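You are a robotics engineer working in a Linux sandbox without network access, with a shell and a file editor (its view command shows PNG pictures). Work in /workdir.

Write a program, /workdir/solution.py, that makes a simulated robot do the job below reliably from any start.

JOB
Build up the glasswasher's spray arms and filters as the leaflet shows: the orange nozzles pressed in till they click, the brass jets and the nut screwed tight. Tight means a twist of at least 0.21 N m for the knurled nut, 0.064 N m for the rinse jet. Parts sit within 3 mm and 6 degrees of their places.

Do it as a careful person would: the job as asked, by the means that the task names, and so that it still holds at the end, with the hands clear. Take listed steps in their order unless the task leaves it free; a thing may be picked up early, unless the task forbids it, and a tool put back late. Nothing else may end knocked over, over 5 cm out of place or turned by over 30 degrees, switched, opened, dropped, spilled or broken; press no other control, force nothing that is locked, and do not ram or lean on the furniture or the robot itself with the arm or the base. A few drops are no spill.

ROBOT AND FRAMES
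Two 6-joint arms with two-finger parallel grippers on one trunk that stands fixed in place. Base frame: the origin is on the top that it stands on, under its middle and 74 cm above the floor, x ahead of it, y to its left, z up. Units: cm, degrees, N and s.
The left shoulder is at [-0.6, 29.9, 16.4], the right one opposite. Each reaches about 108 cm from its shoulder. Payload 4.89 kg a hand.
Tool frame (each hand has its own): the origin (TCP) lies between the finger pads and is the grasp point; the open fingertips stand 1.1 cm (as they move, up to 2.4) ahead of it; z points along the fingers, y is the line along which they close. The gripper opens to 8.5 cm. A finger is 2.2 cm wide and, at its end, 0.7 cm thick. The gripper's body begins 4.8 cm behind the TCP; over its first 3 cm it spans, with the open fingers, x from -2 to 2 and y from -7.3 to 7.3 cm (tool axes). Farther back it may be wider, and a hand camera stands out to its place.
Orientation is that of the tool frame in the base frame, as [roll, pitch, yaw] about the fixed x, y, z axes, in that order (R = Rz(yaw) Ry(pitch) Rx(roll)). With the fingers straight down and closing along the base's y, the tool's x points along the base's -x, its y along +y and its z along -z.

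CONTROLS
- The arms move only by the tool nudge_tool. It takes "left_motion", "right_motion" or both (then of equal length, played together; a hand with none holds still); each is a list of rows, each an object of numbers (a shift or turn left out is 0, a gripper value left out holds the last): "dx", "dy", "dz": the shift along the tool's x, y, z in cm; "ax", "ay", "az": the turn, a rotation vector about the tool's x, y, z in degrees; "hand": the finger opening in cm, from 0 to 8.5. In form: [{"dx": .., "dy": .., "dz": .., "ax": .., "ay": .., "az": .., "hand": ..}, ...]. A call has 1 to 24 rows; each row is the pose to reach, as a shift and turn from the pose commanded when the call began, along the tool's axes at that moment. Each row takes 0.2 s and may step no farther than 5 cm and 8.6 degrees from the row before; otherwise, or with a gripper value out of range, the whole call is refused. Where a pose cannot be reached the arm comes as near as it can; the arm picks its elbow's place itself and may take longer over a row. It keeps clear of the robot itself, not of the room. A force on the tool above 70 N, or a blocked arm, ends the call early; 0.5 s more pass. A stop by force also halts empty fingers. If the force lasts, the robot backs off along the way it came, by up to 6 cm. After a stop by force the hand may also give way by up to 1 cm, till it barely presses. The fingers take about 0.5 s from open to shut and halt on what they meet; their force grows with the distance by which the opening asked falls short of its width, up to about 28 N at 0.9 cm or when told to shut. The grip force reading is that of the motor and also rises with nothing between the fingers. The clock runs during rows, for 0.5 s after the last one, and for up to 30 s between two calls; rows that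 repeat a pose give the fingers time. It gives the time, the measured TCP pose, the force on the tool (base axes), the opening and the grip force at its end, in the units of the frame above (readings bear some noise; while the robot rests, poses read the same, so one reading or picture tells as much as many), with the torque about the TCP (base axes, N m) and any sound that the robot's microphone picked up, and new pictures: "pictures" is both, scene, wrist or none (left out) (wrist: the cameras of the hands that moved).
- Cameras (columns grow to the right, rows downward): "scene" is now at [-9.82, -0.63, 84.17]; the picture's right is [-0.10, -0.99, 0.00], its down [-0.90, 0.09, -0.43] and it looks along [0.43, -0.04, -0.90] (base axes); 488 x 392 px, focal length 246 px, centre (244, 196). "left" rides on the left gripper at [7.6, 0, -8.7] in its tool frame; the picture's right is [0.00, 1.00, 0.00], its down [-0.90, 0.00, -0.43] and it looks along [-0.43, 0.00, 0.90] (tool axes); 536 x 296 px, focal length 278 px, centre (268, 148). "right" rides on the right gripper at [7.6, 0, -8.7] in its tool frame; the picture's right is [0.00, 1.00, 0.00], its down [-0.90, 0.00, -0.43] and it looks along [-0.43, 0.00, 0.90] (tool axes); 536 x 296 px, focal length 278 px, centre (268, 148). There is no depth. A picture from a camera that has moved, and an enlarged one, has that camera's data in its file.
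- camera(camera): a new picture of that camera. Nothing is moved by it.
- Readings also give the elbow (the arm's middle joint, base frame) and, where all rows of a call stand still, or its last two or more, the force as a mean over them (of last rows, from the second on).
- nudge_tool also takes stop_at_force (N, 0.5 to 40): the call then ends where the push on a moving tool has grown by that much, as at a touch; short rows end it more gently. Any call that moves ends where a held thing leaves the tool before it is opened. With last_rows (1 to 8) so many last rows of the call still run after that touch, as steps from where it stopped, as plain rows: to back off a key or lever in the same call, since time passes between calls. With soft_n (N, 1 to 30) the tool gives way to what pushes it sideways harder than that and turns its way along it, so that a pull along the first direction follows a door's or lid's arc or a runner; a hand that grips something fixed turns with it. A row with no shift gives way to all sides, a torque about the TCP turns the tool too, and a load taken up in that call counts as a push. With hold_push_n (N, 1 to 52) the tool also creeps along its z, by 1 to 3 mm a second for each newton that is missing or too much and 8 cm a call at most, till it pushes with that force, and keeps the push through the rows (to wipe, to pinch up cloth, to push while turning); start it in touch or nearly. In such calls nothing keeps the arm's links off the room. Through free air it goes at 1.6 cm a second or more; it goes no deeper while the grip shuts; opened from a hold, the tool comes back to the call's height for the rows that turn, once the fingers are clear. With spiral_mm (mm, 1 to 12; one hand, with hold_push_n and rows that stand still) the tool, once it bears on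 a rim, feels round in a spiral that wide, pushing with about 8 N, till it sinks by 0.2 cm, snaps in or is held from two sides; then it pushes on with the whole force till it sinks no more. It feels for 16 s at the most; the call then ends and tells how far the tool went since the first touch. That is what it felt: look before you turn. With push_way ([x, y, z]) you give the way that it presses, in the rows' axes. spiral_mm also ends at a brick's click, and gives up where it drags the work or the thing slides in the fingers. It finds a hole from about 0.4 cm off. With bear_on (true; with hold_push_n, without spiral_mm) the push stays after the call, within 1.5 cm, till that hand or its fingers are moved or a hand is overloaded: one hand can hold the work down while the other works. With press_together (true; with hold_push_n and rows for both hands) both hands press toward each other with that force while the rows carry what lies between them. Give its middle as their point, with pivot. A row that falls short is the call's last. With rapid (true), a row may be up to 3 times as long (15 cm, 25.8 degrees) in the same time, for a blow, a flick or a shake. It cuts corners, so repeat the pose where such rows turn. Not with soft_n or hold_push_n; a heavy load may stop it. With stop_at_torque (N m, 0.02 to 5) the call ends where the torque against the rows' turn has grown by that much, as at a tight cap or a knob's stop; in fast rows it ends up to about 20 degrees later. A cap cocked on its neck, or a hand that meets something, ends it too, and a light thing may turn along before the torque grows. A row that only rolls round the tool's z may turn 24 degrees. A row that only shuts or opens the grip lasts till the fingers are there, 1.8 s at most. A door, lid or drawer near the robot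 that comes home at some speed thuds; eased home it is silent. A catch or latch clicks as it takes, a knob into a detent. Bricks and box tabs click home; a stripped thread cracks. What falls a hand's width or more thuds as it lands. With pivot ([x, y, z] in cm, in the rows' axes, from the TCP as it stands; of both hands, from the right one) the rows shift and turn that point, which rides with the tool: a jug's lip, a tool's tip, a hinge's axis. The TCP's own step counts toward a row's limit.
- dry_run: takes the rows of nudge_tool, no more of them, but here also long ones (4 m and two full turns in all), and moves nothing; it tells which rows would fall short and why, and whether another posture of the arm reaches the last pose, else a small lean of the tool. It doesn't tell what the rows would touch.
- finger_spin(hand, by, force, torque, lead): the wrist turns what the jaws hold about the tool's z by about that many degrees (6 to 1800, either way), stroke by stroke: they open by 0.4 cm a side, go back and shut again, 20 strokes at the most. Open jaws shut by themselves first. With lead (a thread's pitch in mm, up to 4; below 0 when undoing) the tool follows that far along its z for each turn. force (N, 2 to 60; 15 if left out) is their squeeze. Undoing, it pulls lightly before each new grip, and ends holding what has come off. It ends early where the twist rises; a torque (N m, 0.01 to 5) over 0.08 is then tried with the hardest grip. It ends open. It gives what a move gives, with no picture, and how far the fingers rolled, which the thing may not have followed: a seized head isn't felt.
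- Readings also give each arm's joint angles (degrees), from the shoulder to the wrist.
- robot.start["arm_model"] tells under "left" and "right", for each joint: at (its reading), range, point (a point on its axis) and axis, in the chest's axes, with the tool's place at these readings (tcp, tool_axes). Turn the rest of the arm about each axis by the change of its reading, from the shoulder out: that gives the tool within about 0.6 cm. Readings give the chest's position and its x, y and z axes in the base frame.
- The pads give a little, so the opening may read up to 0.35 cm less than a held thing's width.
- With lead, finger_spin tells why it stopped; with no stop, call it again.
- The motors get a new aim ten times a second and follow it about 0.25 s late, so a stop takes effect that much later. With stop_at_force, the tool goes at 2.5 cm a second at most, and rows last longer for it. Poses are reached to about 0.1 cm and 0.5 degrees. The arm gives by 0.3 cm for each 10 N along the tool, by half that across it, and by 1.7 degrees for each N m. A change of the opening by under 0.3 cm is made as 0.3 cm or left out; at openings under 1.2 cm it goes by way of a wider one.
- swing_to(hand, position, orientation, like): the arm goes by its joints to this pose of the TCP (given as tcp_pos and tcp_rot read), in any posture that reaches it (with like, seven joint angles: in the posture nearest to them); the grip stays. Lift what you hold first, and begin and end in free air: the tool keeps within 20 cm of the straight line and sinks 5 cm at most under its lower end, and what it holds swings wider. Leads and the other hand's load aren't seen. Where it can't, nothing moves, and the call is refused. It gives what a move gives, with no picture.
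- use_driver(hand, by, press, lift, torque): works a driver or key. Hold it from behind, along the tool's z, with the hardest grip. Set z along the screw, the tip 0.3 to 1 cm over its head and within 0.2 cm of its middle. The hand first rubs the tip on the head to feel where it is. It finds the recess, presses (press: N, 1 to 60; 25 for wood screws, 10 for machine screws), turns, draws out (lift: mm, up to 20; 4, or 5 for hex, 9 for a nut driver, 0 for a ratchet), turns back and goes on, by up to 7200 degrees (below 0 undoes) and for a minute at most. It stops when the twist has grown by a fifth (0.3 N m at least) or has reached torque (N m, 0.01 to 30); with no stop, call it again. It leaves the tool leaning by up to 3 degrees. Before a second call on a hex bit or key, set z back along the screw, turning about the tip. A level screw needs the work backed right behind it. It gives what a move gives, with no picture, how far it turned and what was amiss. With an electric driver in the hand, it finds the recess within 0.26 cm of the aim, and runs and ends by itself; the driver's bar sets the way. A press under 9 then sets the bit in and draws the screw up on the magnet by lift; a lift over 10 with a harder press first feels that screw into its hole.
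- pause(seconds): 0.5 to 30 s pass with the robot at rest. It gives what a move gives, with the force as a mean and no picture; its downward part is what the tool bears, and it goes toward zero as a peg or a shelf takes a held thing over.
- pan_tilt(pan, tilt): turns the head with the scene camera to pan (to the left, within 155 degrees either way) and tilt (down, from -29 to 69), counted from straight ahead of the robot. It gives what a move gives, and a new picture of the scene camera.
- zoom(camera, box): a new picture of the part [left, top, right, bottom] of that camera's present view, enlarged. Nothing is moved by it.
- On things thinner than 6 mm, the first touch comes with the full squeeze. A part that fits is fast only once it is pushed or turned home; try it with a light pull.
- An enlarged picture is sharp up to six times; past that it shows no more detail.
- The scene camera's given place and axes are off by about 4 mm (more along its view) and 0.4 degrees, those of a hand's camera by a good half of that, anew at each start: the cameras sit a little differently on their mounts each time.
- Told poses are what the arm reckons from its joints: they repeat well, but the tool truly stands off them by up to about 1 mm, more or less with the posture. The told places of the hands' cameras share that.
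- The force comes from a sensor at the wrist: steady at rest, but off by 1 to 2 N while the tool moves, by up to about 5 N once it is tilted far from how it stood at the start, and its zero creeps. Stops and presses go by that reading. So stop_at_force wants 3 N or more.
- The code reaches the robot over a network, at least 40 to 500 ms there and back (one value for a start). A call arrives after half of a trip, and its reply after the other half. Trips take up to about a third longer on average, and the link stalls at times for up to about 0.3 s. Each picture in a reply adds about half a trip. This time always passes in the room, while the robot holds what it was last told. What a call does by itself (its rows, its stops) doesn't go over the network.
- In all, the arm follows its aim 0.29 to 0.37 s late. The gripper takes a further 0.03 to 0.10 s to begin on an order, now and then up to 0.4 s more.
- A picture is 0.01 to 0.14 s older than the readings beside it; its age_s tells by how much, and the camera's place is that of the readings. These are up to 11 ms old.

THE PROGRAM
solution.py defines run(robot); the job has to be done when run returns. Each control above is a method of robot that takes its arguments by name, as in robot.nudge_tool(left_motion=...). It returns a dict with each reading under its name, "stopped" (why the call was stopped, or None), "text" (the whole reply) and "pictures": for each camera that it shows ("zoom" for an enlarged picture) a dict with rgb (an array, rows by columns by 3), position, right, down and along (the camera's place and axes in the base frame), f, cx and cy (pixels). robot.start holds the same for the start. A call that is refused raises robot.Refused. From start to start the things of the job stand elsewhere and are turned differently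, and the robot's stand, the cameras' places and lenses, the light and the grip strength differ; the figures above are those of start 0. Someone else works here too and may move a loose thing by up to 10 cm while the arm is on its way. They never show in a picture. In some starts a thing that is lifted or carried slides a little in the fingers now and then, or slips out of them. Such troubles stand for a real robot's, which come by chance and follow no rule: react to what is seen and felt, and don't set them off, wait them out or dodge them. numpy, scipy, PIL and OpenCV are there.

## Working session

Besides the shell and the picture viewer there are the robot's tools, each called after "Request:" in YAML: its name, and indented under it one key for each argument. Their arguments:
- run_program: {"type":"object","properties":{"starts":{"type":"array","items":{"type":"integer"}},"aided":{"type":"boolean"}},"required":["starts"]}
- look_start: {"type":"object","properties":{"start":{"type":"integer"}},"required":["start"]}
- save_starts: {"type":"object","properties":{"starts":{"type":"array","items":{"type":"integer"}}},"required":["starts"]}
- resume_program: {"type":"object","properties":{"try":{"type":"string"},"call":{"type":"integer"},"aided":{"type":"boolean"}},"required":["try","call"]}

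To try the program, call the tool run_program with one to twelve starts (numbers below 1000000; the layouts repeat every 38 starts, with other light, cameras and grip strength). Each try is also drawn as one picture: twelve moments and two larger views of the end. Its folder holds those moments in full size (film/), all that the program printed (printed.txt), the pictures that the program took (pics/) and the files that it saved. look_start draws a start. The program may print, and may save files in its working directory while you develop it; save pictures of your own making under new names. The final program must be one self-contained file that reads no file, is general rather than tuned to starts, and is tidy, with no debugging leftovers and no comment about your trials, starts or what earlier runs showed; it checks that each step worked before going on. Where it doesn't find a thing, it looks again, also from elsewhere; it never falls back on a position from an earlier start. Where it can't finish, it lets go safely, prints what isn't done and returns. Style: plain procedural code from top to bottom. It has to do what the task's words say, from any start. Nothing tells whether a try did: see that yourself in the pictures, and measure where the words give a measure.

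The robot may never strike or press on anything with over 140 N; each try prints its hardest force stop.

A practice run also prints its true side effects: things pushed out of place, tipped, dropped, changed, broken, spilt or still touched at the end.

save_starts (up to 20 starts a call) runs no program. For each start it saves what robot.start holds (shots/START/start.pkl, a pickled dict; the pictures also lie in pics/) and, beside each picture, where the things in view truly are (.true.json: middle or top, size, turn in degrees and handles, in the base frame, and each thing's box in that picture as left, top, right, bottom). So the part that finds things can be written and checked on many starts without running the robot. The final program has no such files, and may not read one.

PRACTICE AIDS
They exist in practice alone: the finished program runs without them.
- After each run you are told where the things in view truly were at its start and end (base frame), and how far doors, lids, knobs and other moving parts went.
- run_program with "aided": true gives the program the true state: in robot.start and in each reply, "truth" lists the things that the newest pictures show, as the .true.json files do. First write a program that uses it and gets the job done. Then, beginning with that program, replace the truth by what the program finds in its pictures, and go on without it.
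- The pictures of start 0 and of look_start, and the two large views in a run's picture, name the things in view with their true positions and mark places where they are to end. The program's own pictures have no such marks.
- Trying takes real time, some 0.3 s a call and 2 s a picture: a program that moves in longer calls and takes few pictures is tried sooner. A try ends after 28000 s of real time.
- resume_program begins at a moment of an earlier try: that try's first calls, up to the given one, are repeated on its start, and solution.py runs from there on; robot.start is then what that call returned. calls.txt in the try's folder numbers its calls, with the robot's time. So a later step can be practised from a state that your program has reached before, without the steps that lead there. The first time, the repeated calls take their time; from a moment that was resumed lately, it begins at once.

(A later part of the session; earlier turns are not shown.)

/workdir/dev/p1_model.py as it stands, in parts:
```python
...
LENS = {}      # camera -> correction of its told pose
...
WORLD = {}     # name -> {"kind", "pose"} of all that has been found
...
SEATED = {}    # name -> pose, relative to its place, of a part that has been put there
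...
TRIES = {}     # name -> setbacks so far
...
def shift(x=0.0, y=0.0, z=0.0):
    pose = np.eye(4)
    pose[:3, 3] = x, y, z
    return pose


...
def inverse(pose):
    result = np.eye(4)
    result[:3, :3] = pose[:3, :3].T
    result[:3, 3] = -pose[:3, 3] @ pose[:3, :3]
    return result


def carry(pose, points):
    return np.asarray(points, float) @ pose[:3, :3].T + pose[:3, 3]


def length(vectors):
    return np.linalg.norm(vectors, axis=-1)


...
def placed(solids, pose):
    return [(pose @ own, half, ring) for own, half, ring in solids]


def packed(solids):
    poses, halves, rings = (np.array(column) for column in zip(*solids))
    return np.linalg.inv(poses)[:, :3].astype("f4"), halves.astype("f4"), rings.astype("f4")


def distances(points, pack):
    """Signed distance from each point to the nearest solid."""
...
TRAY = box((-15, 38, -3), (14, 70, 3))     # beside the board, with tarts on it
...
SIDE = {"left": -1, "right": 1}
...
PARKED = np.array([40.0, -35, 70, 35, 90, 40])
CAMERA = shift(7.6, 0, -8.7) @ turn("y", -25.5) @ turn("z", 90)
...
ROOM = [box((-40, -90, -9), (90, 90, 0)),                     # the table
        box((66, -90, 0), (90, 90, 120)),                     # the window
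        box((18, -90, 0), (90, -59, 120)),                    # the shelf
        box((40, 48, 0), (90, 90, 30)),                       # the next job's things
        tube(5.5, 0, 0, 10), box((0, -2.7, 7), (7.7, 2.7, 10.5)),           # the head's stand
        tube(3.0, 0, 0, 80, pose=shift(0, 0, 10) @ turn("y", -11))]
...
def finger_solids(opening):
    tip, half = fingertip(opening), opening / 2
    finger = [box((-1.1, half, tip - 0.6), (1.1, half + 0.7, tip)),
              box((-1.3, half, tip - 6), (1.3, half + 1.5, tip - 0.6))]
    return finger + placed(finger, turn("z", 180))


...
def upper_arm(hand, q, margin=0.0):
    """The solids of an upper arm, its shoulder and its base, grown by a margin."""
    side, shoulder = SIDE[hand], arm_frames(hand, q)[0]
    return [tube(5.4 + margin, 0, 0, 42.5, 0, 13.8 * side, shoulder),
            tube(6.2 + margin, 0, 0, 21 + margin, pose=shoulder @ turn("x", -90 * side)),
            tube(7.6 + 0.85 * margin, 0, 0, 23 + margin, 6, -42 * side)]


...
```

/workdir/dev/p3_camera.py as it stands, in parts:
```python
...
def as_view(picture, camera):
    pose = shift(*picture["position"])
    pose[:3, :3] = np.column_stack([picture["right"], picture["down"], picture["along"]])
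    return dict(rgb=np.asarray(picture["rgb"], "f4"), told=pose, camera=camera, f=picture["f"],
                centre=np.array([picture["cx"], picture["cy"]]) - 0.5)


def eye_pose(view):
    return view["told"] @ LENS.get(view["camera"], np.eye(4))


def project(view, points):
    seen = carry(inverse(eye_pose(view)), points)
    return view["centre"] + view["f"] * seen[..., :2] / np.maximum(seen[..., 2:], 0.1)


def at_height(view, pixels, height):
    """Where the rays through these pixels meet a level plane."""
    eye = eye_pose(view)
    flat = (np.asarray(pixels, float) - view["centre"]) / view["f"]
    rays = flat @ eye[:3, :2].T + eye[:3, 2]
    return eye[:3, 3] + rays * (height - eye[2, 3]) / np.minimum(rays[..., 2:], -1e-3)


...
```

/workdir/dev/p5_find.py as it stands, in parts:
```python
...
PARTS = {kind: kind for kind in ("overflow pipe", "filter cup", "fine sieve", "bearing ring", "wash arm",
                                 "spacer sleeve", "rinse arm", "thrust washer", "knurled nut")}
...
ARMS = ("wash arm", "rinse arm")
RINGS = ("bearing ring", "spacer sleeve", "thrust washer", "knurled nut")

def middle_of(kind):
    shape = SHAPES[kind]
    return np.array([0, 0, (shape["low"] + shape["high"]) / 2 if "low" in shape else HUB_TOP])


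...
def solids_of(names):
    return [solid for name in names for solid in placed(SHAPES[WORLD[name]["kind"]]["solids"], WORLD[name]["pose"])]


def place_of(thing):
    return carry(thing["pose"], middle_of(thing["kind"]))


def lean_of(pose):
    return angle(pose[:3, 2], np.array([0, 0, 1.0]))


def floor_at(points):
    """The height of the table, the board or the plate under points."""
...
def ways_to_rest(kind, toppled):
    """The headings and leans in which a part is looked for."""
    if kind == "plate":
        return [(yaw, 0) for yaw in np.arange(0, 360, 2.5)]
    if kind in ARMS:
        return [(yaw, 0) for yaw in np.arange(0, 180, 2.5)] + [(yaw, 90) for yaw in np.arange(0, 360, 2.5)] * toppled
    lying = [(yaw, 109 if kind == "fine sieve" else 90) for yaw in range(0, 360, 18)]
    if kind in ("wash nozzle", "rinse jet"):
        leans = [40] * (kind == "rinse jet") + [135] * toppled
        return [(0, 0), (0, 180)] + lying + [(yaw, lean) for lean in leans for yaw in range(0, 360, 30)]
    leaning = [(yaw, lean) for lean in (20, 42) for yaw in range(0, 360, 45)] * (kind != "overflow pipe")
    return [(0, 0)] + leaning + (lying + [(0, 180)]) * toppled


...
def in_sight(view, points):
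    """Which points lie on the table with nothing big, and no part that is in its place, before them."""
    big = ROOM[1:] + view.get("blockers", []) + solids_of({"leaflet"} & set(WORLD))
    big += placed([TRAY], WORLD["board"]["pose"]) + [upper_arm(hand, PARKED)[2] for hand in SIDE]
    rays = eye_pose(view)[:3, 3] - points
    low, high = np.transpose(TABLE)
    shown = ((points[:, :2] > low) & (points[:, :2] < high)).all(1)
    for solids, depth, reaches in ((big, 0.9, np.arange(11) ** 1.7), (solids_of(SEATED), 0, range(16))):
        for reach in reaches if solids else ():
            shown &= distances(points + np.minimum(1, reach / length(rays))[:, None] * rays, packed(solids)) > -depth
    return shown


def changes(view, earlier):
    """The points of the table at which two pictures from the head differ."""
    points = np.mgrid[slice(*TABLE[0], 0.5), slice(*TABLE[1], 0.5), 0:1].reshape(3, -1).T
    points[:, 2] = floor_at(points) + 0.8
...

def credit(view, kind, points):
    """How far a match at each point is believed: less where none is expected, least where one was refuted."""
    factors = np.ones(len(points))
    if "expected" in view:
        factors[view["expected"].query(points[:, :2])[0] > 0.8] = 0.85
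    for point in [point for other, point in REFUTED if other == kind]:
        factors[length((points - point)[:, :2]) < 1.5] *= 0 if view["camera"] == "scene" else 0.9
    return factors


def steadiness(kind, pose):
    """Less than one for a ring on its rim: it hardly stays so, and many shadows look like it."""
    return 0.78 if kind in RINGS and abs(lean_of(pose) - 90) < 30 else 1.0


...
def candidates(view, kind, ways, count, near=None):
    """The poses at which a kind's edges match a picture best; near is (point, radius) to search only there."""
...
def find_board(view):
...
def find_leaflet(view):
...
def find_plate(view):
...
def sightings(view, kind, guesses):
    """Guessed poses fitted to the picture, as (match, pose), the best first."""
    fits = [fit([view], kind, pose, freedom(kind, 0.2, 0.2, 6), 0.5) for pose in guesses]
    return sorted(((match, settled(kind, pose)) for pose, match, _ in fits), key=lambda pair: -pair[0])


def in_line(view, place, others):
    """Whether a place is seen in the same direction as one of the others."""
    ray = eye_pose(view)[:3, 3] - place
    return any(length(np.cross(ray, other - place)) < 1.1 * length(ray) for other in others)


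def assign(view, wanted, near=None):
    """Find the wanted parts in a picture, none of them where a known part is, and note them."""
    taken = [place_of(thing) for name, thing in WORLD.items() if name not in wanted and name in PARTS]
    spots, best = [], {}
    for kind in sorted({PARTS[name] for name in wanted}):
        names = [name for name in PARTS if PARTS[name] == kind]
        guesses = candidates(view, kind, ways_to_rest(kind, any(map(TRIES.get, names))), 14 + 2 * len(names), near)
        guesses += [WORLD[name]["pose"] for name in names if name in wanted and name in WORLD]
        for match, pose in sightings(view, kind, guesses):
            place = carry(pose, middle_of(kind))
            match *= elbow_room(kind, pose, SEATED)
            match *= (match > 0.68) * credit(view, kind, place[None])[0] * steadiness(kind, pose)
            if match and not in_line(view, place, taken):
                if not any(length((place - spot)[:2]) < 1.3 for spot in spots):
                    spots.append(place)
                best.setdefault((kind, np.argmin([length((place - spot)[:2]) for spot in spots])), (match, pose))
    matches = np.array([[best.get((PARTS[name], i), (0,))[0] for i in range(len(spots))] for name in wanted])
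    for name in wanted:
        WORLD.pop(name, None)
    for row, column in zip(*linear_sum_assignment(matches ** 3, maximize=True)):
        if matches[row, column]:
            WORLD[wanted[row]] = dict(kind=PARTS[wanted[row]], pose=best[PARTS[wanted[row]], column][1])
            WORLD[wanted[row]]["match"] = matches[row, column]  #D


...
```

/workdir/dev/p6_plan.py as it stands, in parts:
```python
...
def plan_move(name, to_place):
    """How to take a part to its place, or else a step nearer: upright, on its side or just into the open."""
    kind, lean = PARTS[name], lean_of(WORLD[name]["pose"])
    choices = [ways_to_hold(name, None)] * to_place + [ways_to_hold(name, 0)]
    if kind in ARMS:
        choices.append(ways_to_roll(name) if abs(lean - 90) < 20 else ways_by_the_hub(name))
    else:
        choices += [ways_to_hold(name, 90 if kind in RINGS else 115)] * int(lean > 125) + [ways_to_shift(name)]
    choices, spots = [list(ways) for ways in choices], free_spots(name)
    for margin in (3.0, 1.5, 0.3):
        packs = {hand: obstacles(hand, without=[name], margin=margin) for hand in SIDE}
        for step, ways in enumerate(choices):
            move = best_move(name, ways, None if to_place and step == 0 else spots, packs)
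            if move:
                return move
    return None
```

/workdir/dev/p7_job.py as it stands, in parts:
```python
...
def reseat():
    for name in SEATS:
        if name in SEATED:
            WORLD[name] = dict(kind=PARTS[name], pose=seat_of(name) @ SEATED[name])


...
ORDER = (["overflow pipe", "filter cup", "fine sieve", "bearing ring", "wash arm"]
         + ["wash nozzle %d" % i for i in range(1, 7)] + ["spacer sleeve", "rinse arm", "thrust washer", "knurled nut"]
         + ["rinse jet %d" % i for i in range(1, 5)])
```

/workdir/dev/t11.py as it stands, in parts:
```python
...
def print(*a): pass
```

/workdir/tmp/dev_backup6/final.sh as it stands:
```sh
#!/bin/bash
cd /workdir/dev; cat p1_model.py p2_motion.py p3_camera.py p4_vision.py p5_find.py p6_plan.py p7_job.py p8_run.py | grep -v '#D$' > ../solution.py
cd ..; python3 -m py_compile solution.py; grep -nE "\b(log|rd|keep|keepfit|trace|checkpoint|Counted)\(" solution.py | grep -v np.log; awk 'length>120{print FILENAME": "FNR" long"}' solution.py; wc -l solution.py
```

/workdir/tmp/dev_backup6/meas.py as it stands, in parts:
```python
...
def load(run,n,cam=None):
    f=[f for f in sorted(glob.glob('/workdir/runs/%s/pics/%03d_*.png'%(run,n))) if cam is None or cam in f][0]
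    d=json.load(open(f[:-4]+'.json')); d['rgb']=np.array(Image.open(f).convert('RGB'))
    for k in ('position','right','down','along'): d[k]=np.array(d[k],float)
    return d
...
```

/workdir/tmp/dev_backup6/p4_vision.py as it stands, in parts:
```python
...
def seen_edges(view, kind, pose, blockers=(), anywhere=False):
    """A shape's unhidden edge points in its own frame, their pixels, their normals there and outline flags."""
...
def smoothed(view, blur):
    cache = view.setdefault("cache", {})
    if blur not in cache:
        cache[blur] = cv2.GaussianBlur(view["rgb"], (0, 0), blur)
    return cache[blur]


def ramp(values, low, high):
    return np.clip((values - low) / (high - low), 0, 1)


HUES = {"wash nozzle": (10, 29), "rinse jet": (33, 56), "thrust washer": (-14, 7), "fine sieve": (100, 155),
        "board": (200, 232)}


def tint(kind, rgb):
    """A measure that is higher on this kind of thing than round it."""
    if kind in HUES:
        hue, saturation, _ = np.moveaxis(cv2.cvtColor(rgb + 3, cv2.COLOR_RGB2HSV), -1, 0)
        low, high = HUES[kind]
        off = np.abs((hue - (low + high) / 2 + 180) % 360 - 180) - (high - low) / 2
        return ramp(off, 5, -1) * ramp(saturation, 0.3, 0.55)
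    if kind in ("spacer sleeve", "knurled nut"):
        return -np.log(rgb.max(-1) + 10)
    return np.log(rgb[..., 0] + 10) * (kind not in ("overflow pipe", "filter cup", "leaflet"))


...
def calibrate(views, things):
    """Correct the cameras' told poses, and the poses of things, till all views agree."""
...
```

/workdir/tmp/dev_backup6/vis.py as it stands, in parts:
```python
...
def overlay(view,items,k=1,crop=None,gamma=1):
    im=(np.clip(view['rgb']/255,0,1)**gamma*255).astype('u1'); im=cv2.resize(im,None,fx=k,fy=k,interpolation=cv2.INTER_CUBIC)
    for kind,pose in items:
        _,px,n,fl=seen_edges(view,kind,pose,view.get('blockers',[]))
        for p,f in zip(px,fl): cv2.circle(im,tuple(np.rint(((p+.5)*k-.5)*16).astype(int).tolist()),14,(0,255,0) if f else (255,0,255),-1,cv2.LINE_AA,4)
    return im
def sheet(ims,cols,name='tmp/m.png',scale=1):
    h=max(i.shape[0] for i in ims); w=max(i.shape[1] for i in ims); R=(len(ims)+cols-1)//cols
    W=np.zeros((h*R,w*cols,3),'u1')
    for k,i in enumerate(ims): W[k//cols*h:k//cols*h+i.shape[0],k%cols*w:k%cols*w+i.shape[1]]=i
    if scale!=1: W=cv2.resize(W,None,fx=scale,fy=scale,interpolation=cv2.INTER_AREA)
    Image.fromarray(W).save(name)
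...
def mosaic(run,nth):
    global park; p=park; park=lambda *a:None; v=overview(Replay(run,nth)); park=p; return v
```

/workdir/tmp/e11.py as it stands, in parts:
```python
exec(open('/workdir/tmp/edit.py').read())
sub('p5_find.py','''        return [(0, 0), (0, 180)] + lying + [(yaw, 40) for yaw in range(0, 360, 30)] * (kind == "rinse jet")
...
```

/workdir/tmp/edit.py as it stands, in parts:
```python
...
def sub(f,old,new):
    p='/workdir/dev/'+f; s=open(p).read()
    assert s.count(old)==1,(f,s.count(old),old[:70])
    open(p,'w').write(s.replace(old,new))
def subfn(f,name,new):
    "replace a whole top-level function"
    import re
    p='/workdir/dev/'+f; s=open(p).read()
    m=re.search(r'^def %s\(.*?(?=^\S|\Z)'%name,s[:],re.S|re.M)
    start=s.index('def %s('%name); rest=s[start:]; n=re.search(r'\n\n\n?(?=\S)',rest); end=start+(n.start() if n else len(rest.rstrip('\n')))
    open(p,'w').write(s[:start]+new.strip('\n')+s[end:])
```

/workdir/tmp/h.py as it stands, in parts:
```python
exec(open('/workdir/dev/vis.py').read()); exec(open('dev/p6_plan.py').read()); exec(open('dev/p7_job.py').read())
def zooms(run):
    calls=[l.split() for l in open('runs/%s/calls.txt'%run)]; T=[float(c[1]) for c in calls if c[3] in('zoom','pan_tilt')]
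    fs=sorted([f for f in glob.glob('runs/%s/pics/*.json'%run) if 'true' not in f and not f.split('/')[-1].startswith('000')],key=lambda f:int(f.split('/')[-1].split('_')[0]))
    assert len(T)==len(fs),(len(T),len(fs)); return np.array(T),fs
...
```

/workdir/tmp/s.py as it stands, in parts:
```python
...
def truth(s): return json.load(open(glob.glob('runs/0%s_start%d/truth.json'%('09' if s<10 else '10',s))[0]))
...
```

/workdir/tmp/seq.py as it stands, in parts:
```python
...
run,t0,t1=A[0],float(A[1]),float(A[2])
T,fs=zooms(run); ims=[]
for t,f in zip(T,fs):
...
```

```bash
cd /workdir; cp -r dev tmp/dev_backup7; python - <<'E'
exec(open('tmp/edit.py').read())
sub('p4_vision.py','''        "board": (200, 232)}
''','''        "board": (200, 232)}
DARK = ("spacer sleeve", "knurled nut")
''')
sub('p4_vision.py','''    if kind in ("spacer sleeve", "knurled nut"):
''','''    if kind in DARK:
''')
sub('p5_find.py','''def credit(view, kind, points):
    """How far a match at each point is believed: less where none is expected, least where one was refuted."""
    factors = np.ones(len(points))
''','''def brightness(view, points):
    """How bright a picture is close round each point, as a share of how bright it is in all."""
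    image, angles = smoothed(view, 1).max(2) + 10, np.arange(12) * np.pi / 6
    circle = 1.25 * np.c_[np.cos(angles), np.sin(angles)] @ eye_pose(view)[:3, :2].T
    columns, rows = project(view, points[:, None] + circle).T
    return np.median(ndimage.map_coordinates(image, (rows, columns), order=0, mode="nearest"), 0) / np.median(image)


def credit(view, kind, points):
    """How far a match at each point is believed: less where none is expected, least where one was refuted."""
    factors = 1 - 0.5 * ramp(brightness(view, points), 0.62, 0.9) if kind in DARK else np.ones(len(points))
''')
sub('p5_find.py','''    """Less than one for a ring on its rim: it hardly stays so, and many shadows look like it."""
    return 0.78 if kind in RINGS and''','''    """Less than one for a flat ring on its rim: it hardly stays so, and many shadows look like it."""
    return 0.78 if kind in FLAT_RINGS and''')
sub('p5_find.py','''RINGS = ("bearing ring", "spacer sleeve", "thrust washer", "knurled nut")''','''FLAT_RINGS = ("bearing ring", "thrust washer", "knurled nut")''')
sub('p6_plan.py','90 if kind in RINGS else','90 if kind in FLAT_RINGS else')
sub('p5_find.py','''    return [(0, 0)] + leaning + (lying + [(0, 180)]) * toppled''','''    return [(0, 0)] + leaning + (lying + [(0, 180)]) * (toppled or kind == "spacer sleeve")''')
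E
grep -n "RINGS" dev/p*.py | cut -c1-120; cat > tmp/a5.py <<'E'
__name__='x'
import sys; A=sys.argv[1:]; sys.argv=sys.argv[:1]
exec(open('tmp/h.py').read())
keep=lambda *a:None; keepfit=lambda *a:None
for run in A:
    WORLD.clear(); LENS.clear(); SEATED.clear()
    v=mosaic(run,0); find_board(v); find_leaflet(v); find_plate(v)
    calibrate([v], [(WORLD["plate"], [.5,.5,.01,.01,.01,.5]), (WORLD["board"], [1, 1, 0.03, 0.03, 0.03, 1])])
    assign(v,['filter cup','overflow pipe','spacer sleeve','knurled nut','thrust washer']); o=''
    for k in DARK:
        t=WORLD.get(k); o+=' | %s %s L%d m%.2f d%.2f'%(k[:4],rd(place_of(t),0),lean_of(t['pose']),t['match'],brightness(v,place_of(t)[None])[0]) if t else ' | NONE'
    S=sightings(v,'spacer sleeve',candidates(v,'spacer sleeve',ways_to_rest('spacer sleeve',True),16)); R=[]
    for m,p in S:
        pl=carry(p,middle_of('spacer sleeve'))
        if all(length(pl-place_of(WORLD[n]))>3 for n in WORLD if n in PARTS and n!='overflow pipe'): R.append((round(m*credit(v,'spacer sleeve',pl[None])[0],2),rd(pl[:2],0)))
    print(run[4:],o,'| other',max(R,default=None),flush=True)
E
python tmp/a5.py 047_start2{0,1,2,3,4,5} 041_start{39,41,44,52,55,57} > tmp/o1.txt 2>&1 & python tmp/a5.py 043_start{38,45,49,50,53,56} 042_start{40,42,43,46,47,48} > tmp/o2.txt 2>&1; wait; cat tmp/o1.txt tmp/o2.txt
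```

```text
dev/p5_find.py:11:FLAT_RINGS = ("bearing ring", "thrust washer", "knurled nut")
dev/p5_find.py:183:    return 0.78 if kind in FLAT_RINGS and abs(lean_of(pose) - 90) < 30 else 1.0
dev/p6_plan.py:234:        choices += [ways_to_hold(name, 90 if kind in FLAT_RINGS else 115)] * int(lean > 125) + [ways_
start20  | spac [31.0, -32.0, 2.0] L0 m0.91 d0.31 | knur [16.0, -35.0, 1.0] L18 m0.90 d0.36 | other (np.float64(0.52), [32.0, 2.0])
start21  | spac [47.0, -23.0, 1.0] L0 m0.90 d0.18 | knur [23.0, -24.0, 2.0] L0 m0.93 d0.50 | other (np.float64(0.71), [33.0, 5.0])
start22  | spac [28.0, -38.0, 2.0] L90 m0.90 d0.33 | knur [18.0, -33.0, 2.0] L0 m0.97 d0.40 | other (np.float64(0.58), [-9.0, -30.0])
start23  | spac [31.0, -29.0, 2.0] L0 m0.89 d0.30 | knur [17.0, -15.0, 2.0] L0 m0.98 d0.43 | other (np.float64(0.6), [-8.0, -31.0])
start24  | spac [32.0, -40.0, 1.0] L0 m0.89 d0.25 | knur [17.0, -6.0, 2.0] L19 m0.87 d0.49 | other (np.float64(0.55), [33.0, 0.0])
start25  | spac [30.0, -29.0, 2.0] L0 m0.89 d0.29 | knur [11.0, -14.0, 1.0] L0 m0.95 d0.45 | other (np.float64(0.83), [12.0, 40.0])
start39  | spac [38.0, -26.0, 2.0] L0 m0.90 d0.31 | knur [10.0, -6.0, 1.0] L0 m0.97 d0.45 | other (np.float64(0.65), [-8.0, -31.0])
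start41  | spac [49.0, -25.0, 1.0] L0 m0.89 d0.23 | knur [19.0, -33.0, 2.0] L0 m0.96 d0.44 | other (np.float64(0.49), [31.0, 0.0])
start44  | spac [36.0, -36.0, 1.0] L0 m0.87 d0.25 | knur [10.0, -18.0, 1.0] L0 m0.93 d0.40 | other (np.float64(0.54), [33.0, 4.0])
start52  | spac [38.0, -34.0, 1.0] L0 m0.88 d0.24 | knur [15.0, -23.0, 1.0] L17 m0.89 d0.38 | other (np.float64(0.56), [22.0, -50.0])
start55  | spac [26.0, -31.0, 2.0] L35 m0.87 d0.28 | knur [11.0, -21.0, 1.0] L0 m0.93 d0.40 | other (np.float64(0.57), [23.0, -50.0])
start57  | spac [36.0, -38.0, 1.0] L0 m0.88 d0.26 | knur [23.0, -34.0, 2.0] L0 m0.98 d0.42 | other (np.float64(0.62), [-9.0, -30.0])
start38  | spac [37.0, -37.0, 1.0] L0 m0.88 d0.24 | knur [17.0, -19.0, 2.0] L0 m0.91 d0.44 | other (np.float64(0.52), [31.0, 1.0])
start45  | spac [39.0, -45.0, 1.0] L0 m0.90 d0.22 | knur [16.0, -21.0, 1.0] L17 m0.88 d0.42 | other (np.float64(0.56), [-8.0, -30.0])
start49  | spac [40.0, -33.0, 2.0] L0 m0.92 d0.30 | knur [25.0, -28.0, 2.0] L0 m0.98 d0.44 | other (np.float64(0.59), [-9.0, -30.0])
start50  | spac [22.0, -40.0, 1.0] L0 m0.88 d0.24 | knur [17.0, -24.0, 2.0] L0 m0.94 d0.40 | other (np.float64(0.74), [12.0, 39.0])
start53  | spac [47.0, -26.0, 1.0] L0 m0.90 d0.20 | knur [22.0, -25.0, 2.0] L9 m0.95 d0.42 | other (np.float64(0.51), [32.0, 0.0])
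start56  | spac [40.0, -40.0, 1.0] L0 m0.90 d0.22 | knur [15.0, -24.0, 1.0] L17 m0.88 d0.37 | other (np.float64(0.81), [12.0, 39.0])
start40  | spac [47.0, -34.0, 2.0] L24 m0.92 d0.32 | knur [18.0, -14.0, 1.0] L2 m0.96 d0.46 | other (np.float64(0.71), [52.0, -25.0])
start42  | spac [47.0, -31.0, 1.0] L0 m0.90 d0.20 | knur [24.0, -31.0, 2.0] L0 m0.96 d0.40 | other (np.float64(0.61), [42.0, -18.0])
start43  | spac [25.0, -39.0, 1.0] L0 m0.88 d0.27 | knur [9.0, -19.0, 1.0] L0 m0.97 d0.43 | other (np.float64(0.51), [29.0, 21.0])
start46  | spac [33.0, -40.0, 1.0] L0 m0.89 d0.26 | knur [25.0, -33.0, 2.0] L0 m0.96 d0.42 | other (np.float64(0.62), [46.0, -30.0])
start47  | spac [33.0, -40.0, 1.0] L0 m0.89 d0.22 | knur [22.0, -25.0, 2.0] L0 m0.98 d0.42 | other (np.float64(0.6), [46.0, -18.0])
start48  | spac [36.0, -27.0, 2.0] L0 m0.91 d0.28 | knur [12.0, -21.0, 1.0] L0 m0.96 d0.40 | other (np.float64(0.52), [32.0, 2.0])
```

```bash
cd /workdir; python - <<'E'
exec(open('tmp/edit.py').read())
subfn('p5_find.py','steadiness','''def steadiness(kind, pose):
    """Less than one for a ring on its rim: it seldom stays so, and many shadows look like it."""
    on_rim = abs(lean_of(pose) - 90) < 30
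    return 0.78 if on_rim and kind in FLAT_RINGS else 0.9 if on_rim and kind == "spacer sleeve" else 1.0''')
E
cat > tmp/a6.py <<'E'
__name__='x'
exec(open('tmp/h.py').read())
keep=lambda *a:None; keepfit=lambda *a:None
run='047_start22'
v=mosaic(run,0); find_board(v); find_leaflet(v); find_plate(v); calibrate([v], [(WORLD["plate"], [.5,.5,.01,.01,.01,.5]), (WORLD["board"], [1, 1, 0.03, 0.03, 0.03, 1])])
assign(v,list(PARTS)); truth={k:place_of(WORLD[k]) for k in DARK}
for n in ORDER[:11]: SEATED[n]=shift()
reseat(); TRIES['spacer sleeve']=1; k='spacer sleeve'
T,fs=zooms(run)
for t,f in zip(T,fs):
    j=json.load(open(f))
    if 1600<t<3050 and j['position'][2]<70 and j['f']<360:
        j['rgb']=np.array(Image.open(f[:-5]+'.png').convert('RGB')); w=as_view(j,'x'); tool=w['told']@inverse(CAMERA); w['blockers']=placed(finger_solids(2.3),tool)
        point=at_height(w,w['centre'],1.0); point=np.round(point,0); point[2]=floor_at(point)
        o=''
        for kk in DARK:
            px=project(w,truth[kk])
            if (px>10).all() and (px<(526,286)).all(): o+=' %s in view d%.2f'%(kk[:4],brightness(w,truth[kk][None])[0])
        assign(w,[k],(point,11)); print(int(t),rd(point,0),o,(rd(place_of(WORLD[k]),0),rd(WORLD[k]['match']),rd(brightness(w,place_of(WORLD[k])[None]))) if k in WORLD else None,flush=True)
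E
python tmp/a6.py
```

```text
(no output)
```

```bash
cd /workdir; sed -i "s/j\['f'\]<360/j['f']<400/" tmp/a6.py; python tmp/a6.py
```

```text
1650 [41.0, -1.0, 5.0]  ([46.0, -10.0, 2.0], 0.76, [0.5])
1654 [41.0, 2.0, 5.0]  ([38.0, 7.0, 6.0], 0.78, [0.54])
1711 [27.0, -1.0, 5.0]  ([31.0, -9.0, 6.0], 0.71, [0.48])
1715 [25.0, -1.0, 5.0]  None
1750 [39.0, 16.0, 1.0]  ([37.0, 23.0, 3.0], 0.6, [0.68])
1755 [41.0, 16.0, 1.0]  ([44.0, 25.0, 3.0], 0.71, [0.49])
1811 [27.0, 14.0, 5.0]  ([32.0, 15.0, 6.0], 0.71, [0.68])
1815 [27.0, 17.0, 1.0]  ([27.0, 26.0, 3.0], 0.75, [0.55])
1867 [40.0, -15.0, 1.0]  ([44.0, -23.0, 3.0], 0.69, [0.58])
1871 [40.0, -15.0, 1.0]  ([30.0, -19.0, 3.0], 0.63, [0.54])
1913 [26.0, -15.0, 1.0]  knur in view d0.43 ([28.0, -25.0, 3.0], 0.7, [0.45])
1917 [26.0, -15.0, 1.0]  ([33.0, -13.0, 6.0], 0.87, [0.39])
1977 [54.0, -0.0, 0.0]  ([44.0, 3.0, 3.0], 0.63, [0.61])
2028 [12.0, 1.0, 0.0]  ([10.0, -6.0, 2.0], 0.75, [0.61])
2032 [12.0, 0.0, 0.0]  ([9.0, -5.0, 2.0], 0.7, [0.68])
2090 [54.0, 15.0, 0.0]  None
2132 [12.0, 15.0, 0.0]  ([18.0, 16.0, 3.0], 0.78, [0.67])
2136 [12.0, 15.0, 0.0]  ([18.0, 19.0, 3.0], 0.88, [0.44])
2186 [54.0, -15.0, 0.0]  ([57.0, -20.0, 2.0], 0.86, [0.6])
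2233 [12.0, -14.0, 0.0]  ([17.0, -19.0, 2.0], 0.6, [0.75])
2237 [12.0, -15.0, 0.0]  ([18.0, -16.0, 3.0], 0.88, [0.51])
2288 [40.0, 30.0, 1.0]  ([42.0, 24.0, 3.0], 0.67, [0.71])
2292 [40.0, 30.0, 1.0]  ([39.0, 36.0, 3.0], 0.75, [0.5])
2337 [26.0, 30.0, 1.0]  ([22.0, 35.0, 3.0], 0.81, [0.59])
2341 [26.0, 30.0, 1.0]  ([31.0, 32.0, 3.0], 0.84, [0.51])
2398 [40.0, -30.0, 1.0]  spac in view d0.59 ([46.0, -32.0, 2.0], 0.61, [0.64])
2402 [40.0, -30.0, 1.0]  spac in view d0.95 ([41.0, -24.0, 3.0], 0.76, [0.44])
2444 [26.0, -30.0, 1.0]  knur in view d0.35 ([28.0, -38.0, 2.0], 0.79, [0.41])
2448 [26.0, -30.0, 1.0]  knur in view d0.37 ([28.0, -38.0, 2.0], 0.75, [0.36])
2568 [54.0, 30.0, 0.0]  ([59.0, 26.0, 2.0], 0.8, [0.59])
2572 [54.0, 30.0, 0.0]  ([60.0, 29.0, 2.0], 0.8, [0.55])
2700 [54.0, -29.0, 0.0]  spac in view d0.68 ([60.0, -32.0, 2.0], 0.75, [0.65])
2704 [54.0, -30.0, 0.0]  ([60.0, -29.0, 2.0], 0.85, [0.35])
2817 [-2.0, 16.0, 0.0]  ([-4.0, 9.0, 2.0], 0.78, [0.42])
2821 [-2.0, 15.0, 0.0]  ([1.0, 20.0, 2.0], 0.73, [0.66])
2869 [-2.0, -15.0, 0.0]  ([5.0, -22.0, 2.0], 0.69, [0.62])
2873 [-2.0, -15.0, 0.0]  ([-5.0, -10.0, 2.0], 0.73, [0.41])
```

```bash
cd /workdir; python - <<'E'
s=open('tmp/a6.py').read()
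s=s.replace("if 1600<t<3050 and","if int(t) in (1654,1917,2136,2186,2237,2341,2444,2572,2704) and").replace("T,fs=zooms(run)","T,fs=zooms(run); ims=[]")
s+='''        if k in WORLD: ims.append(overlay(w,[(k,WORLD[k]['pose'])],1,gamma=.8)); print('    n',len(seen_edges(w,k,WORLD[k]['pose'],w['blockers'])[0]),len(seen_edges(w,k,WORLD[k]['pose'],anywhere=True)[0]),lean_of(WORLD[k]['pose']))
sheet(ims,3)
'''
open('tmp/a7.py','w').write(s)
E
python tmp/a7.py
```

```text
1654 [41.0, 2.0, 5.0]  ([38.0, 7.0, 6.0], 0.78, [0.54])
    n 115 152 90.0
1917 [26.0, -15.0, 1.0]  ([33.0, -13.0, 6.0], 0.87, [0.39])
    n 50 101 89.95636724141261
2136 [12.0, 15.0, 0.0]  ([18.0, 19.0, 3.0], 0.88, [0.44])
    n 64 152 90.0
2186 [54.0, -15.0, 0.0]  ([57.0, -20.0, 2.0], 0.87, [0.6])
    n 95 137 84.1570679203005
2237 [12.0, -15.0, 0.0]  ([18.0, -16.0, 3.0], 0.88, [0.5])
    n 83 136 90.0
2341 [26.0, 30.0, 1.0]  ([31.0, 32.0, 3.0], 0.84, [0.52])
    n 65 101 84.4174420620638
2444 [26.0, -30.0, 1.0]  knur in view d0.35 ([28.0, -38.0, 2.0], 0.79, [0.41])
    n 102 102 90.0
2572 [54.0, 30.0, 0.0]  ([60.0, 29.0, 2.0], 0.81, [0.55])
    n 121 151 90.0
2704 [54.0, -30.0, 0.0]  ([60.0, -29.0, 2.0], 0.86, [0.35])
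    n 97 136 90.0
```

View /workdir/tmp/m.png

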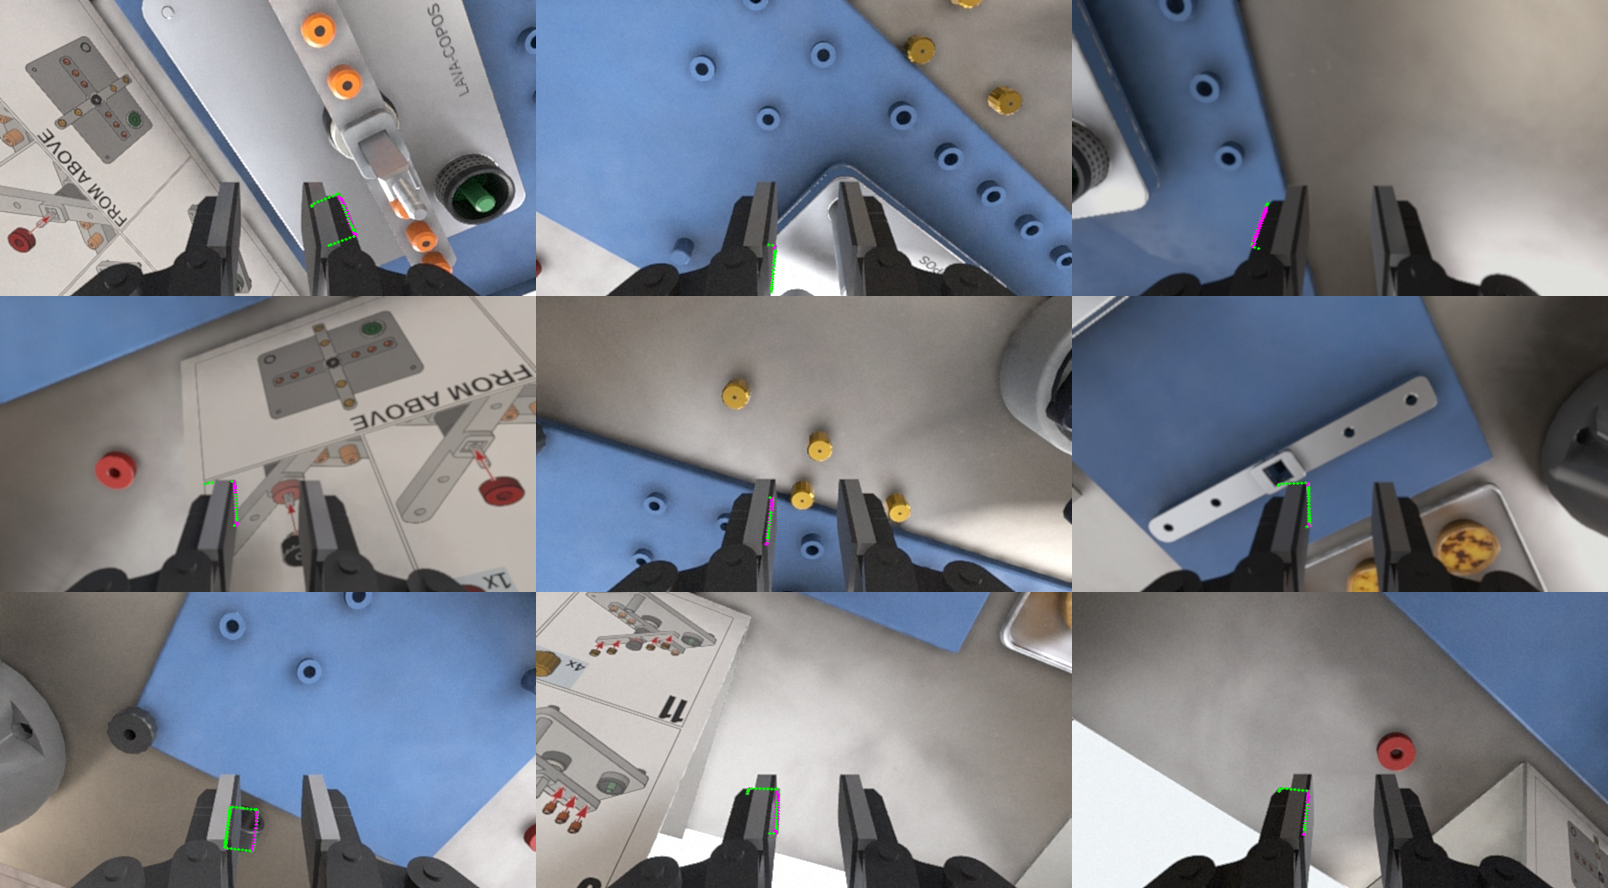

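```bash
cd /workdir; python - <<'E'
exec(open('tmp/edit.py').read())
sub('p5_find.py','''    """Which points lie on the table with nothing big, and no part that is in its place, before them."""
    big = ROOM[1:] + view.get("blockers", []) + solids_of({"leaflet"} & set(WORLD))
    big += placed([TRAY], WORLD["board"]["pose"]) + [upper_arm(hand, PARKED)[2] for hand in SIDE]
    rays = eye_pose(view)[:3, 3] - points
''','''    """Which points lie on the table with nothing big, no finger and no part that is in its place before them."""
    big = ROOM[1:] + view.get("blockers", []) + solids_of({"leaflet"} & set(WORLD))
    big += placed([TRAY], WORLD["board"]["pose"]) + [upper_arm(hand, PARKED)[2] for hand in SIDE]
    eye = eye_pose(view)
    rays = eye[:3, 3] - points
''')
sub('p5_find.py','''packed(solids)) > -depth
    return shown
''','''packed(solids)) > -depth
    if view["camera"] in SIDE:
        shown &= -rays @ eye[:3, 1] < 0.28 * length(rays)
        for reach in np.arange(7, 15, 0.5):
            shown &= distances(eye[:3, 3] - reach * rays / length(rays)[:, None], packed(view["blockers"])) > 0.2
    return shown
''')
E
sed -i "s/as_view(j,'x')/as_view(j,'left')/" tmp/a6.py; python tmp/a6.py
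```

```text
1650 [41.0, -1.0, 5.0]  ([47.0, -9.0, 2.0], 0.64, [0.65])
1654 [41.0, 2.0, 5.0]  ([44.0, 5.0, 3.0], 0.42, [0.87])
1711 [27.0, -1.0, 5.0]  None
1715 [25.0, -1.0, 5.0]  None
1750 [39.0, 16.0, 1.0]  ([44.0, 11.0, 3.0], 0.64, [0.59])
1755 [41.0, 16.0, 1.0]  ([37.0, 26.0, 3.0], 0.58, [0.71])
1811 [27.0, 14.0, 5.0]  ([29.0, 10.0, 6.0], 0.69, [0.42])
1815 [27.0, 17.0, 1.0]  ([22.0, 26.0, 3.0], 0.5, [0.8])
1867 [40.0, -15.0, 1.0]  ([38.0, -14.0, 3.0], 0.59, [0.69])
1871 [40.0, -15.0, 1.0]  ([48.0, -12.0, 2.0], 0.52, [0.77])
1913 [26.0, -15.0, 1.0]  knur in view d0.43 ([16.0, -15.0, 2.0], 0.37, [0.84])
1917 [26.0, -15.0, 1.0]  ([16.0, -18.0, 2.0], 0.46, [0.82])
1977 [54.0, -0.0, 0.0]  ([47.0, 4.0, 2.0], 0.46, [0.76])
2028 [12.0, 1.0, 0.0]  ([23.0, 0.0, 3.0], 0.64, [0.69])
2032 [12.0, 0.0, 0.0]  None
2090 [54.0, 15.0, 0.0]  None
2132 [12.0, 15.0, 0.0]  ([15.0, 13.0, 2.0], 0.43, [0.85])
2136 [12.0, 15.0, 0.0]  None
2186 [54.0, -15.0, 0.0]  ([46.0, -13.0, 2.0], 0.63, [0.65])
2233 [12.0, -14.0, 0.0]  None
2237 [12.0, -15.0, 0.0]  None
2288 [40.0, 30.0, 1.0]  ([35.0, 38.0, 2.0], 0.5, [0.83])
2292 [40.0, 30.0, 1.0]  None
2337 [26.0, 30.0, 1.0]  ([30.0, 29.0, 3.0], 0.32, [1.02])
2341 [26.0, 30.0, 1.0]  ([22.0, 40.0, 2.0], 0.37, [0.88])
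2398 [40.0, -30.0, 1.0]  spac in view d0.59 None
2402 [40.0, -30.0, 1.0]  spac in view d0.95 ([33.0, -36.0, 2.0], 0.66, [0.64])
2444 [26.0, -30.0, 1.0]  knur in view d0.35 ([28.0, -38.0, 2.0], 0.79, [0.41])
2448 [26.0, -30.0, 1.0]  knur in view d0.37 ([28.0, -38.0, 2.0], 0.77, [0.35])
2568 [54.0, 30.0, 0.0]  ([46.0, 23.0, 2.0], 0.69, [0.66])
2572 [54.0, 30.0, 0.0]  None
2700 [54.0, -29.0, 0.0]  spac in view d0.68 None
2704 [54.0, -30.0, 0.0]  ([53.0, -21.0, 2.0], 0.73, [0.63])
2817 [-2.0, 16.0, 0.0]  ([-2.0, 8.0, 2.0], 0.56, [0.68])
2821 [-2.0, 15.0, 0.0]  None
2869 [-2.0, -15.0, 0.0]  None
2873 [-2.0, -15.0, 0.0]  None
```

```bash
cd /workdir; python - <<'E'
exec(open('tmp/edit.py').read())
sub('p5_find.py','''            if match and not in_line(view, place, taken):''','''            if match > 0.5 and not in_line(view, place, taken):''')
E
cat > tmp/a8.py <<'E'
__name__='x'
exec(open('tmp/h.py').read())
ims=[]
for s,ts in ((25,(985,1504,1574,1648)),(23,(277,549,610,1566,1622)),(21,(525,754,1214))):
    T,fs=zooms('047_start%d'%s); H=[(t,f) for t,f in zip(T,fs) if json.load(open(f))['position'][2]<70]
    for t0 in ts:
        before=[h for h in H if h[0]<t0][-1:]; after=[h for h in H if h[0]>t0][:2]
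        for t,f in before+after:
            j=json.load(open(f)); j['rgb']=np.zeros((2,2,3)); v=as_view(j,'x'); tool=v['told']@inverse(CAMERA)
            im=np.array(Image.open(f[:-5]+'.png').convert('RGB')); im=(255*(im/255)**.8).astype('u1'); im=cv2.resize(im,None,fx=.5,fy=.5,interpolation=cv2.INTER_AREA)
            cv2.putText(im,'%d:%.0f sl%.0f %s'%(s,t,180-lean_of(tool),rd(carry(tool,(0,0,7.0)),0) if t<t0 else ''),(4,14),0,.45,(255,255,0),1); ims.append(im)
sheet(ims,6)
E
python tmp/a8.py
```

```text
(no output)
```

View /workdir/tmp/m.png

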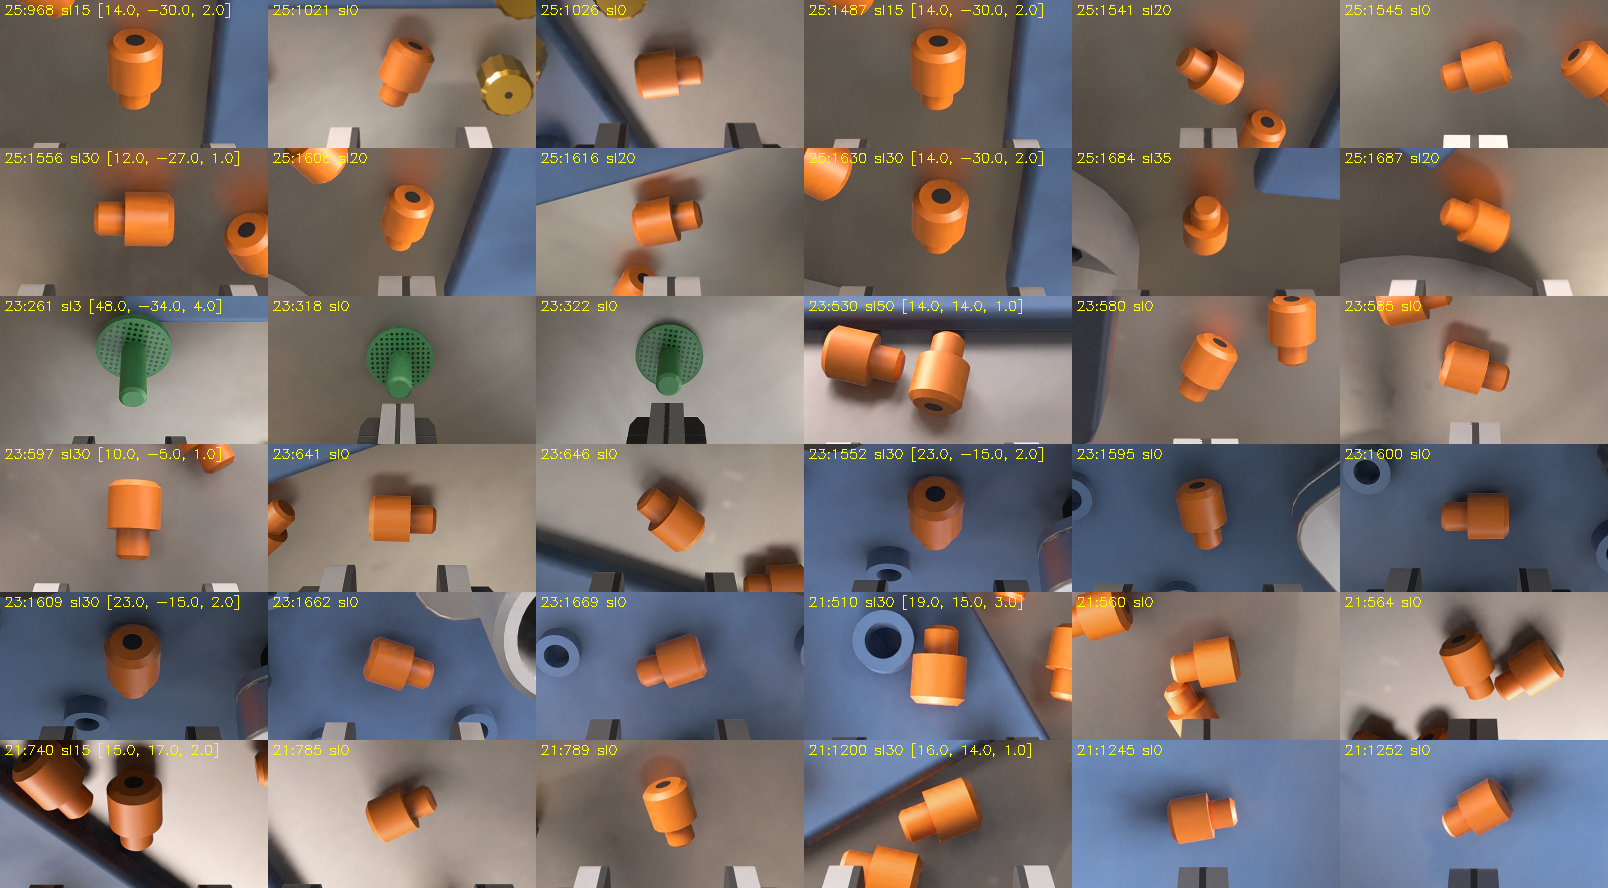

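```bash
cd /workdir; ls; ls dev; cat dev/final.sh; wc -l dev/*.py solution.py
```

```text
__pycache__
dev
pics
runs
shots
solution.py
start0
tmp
build.sh
dbg.py
dims.py
final.sh
last.py
lib0.py
meas.py
mk.sh
mkm.sh
mont.py
ortho.py
p1_model.py
p2_motion.py
p3_camera.py
p4_vision.py
p5_find.py
p6_plan.py
p7_job.py
p8_run.py
t1.py
t10.py
t11.py
t12.py
t2.py
t3.py
t4.py
t5.py
t6.py
t7.py
t8.py
t9.py
vis.py
#!/bin/bash
cd /workdir/dev; cat p1_model.py p2_motion.py p3_camera.py p4_vision.py p5_find.py p6_plan.py p7_job.py p8_run.py | grep -v '#D$' > ../solution.py
cd ..; python3 -m py_compile solution.py; grep -nE "\b(log|rd|keep|keepfit|trace|checkpoint|Counted)\(" solution.py | grep -v np.log; awk 'length>120{print FILENAME": "FNR" long"}' solution.py; wc -l solution.py
    41 dev/dbg.py
    44 dev/dims.py
     9 dev/last.py
    88 dev/lib0.py
    15 dev/meas.py
    17 dev/mont.py
    19 dev/ortho.py
   351 dev/p1_model.py
   196 dev/p2_motion.py
   110 dev/p3_camera.py
   218 dev/p4_vision.py
   379 dev/p5_find.py
   242 dev/p6_plan.py
   632 dev/p7_job.py
    18 dev/p8_run.py
    17 dev/t1.py
    35 dev/t10.py
    12 dev/t11.py
    53 dev/t12.py
    42 dev/t2.py
    17 dev/t3.py
    20 dev/t4.py
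    19 dev/t5.py
    27 dev/t6.py
    47 dev/t7.py
    11 dev/t8.py
    22 dev/t9.py
    46 dev/vis.py
  2096 solution.py
  4843 total
```

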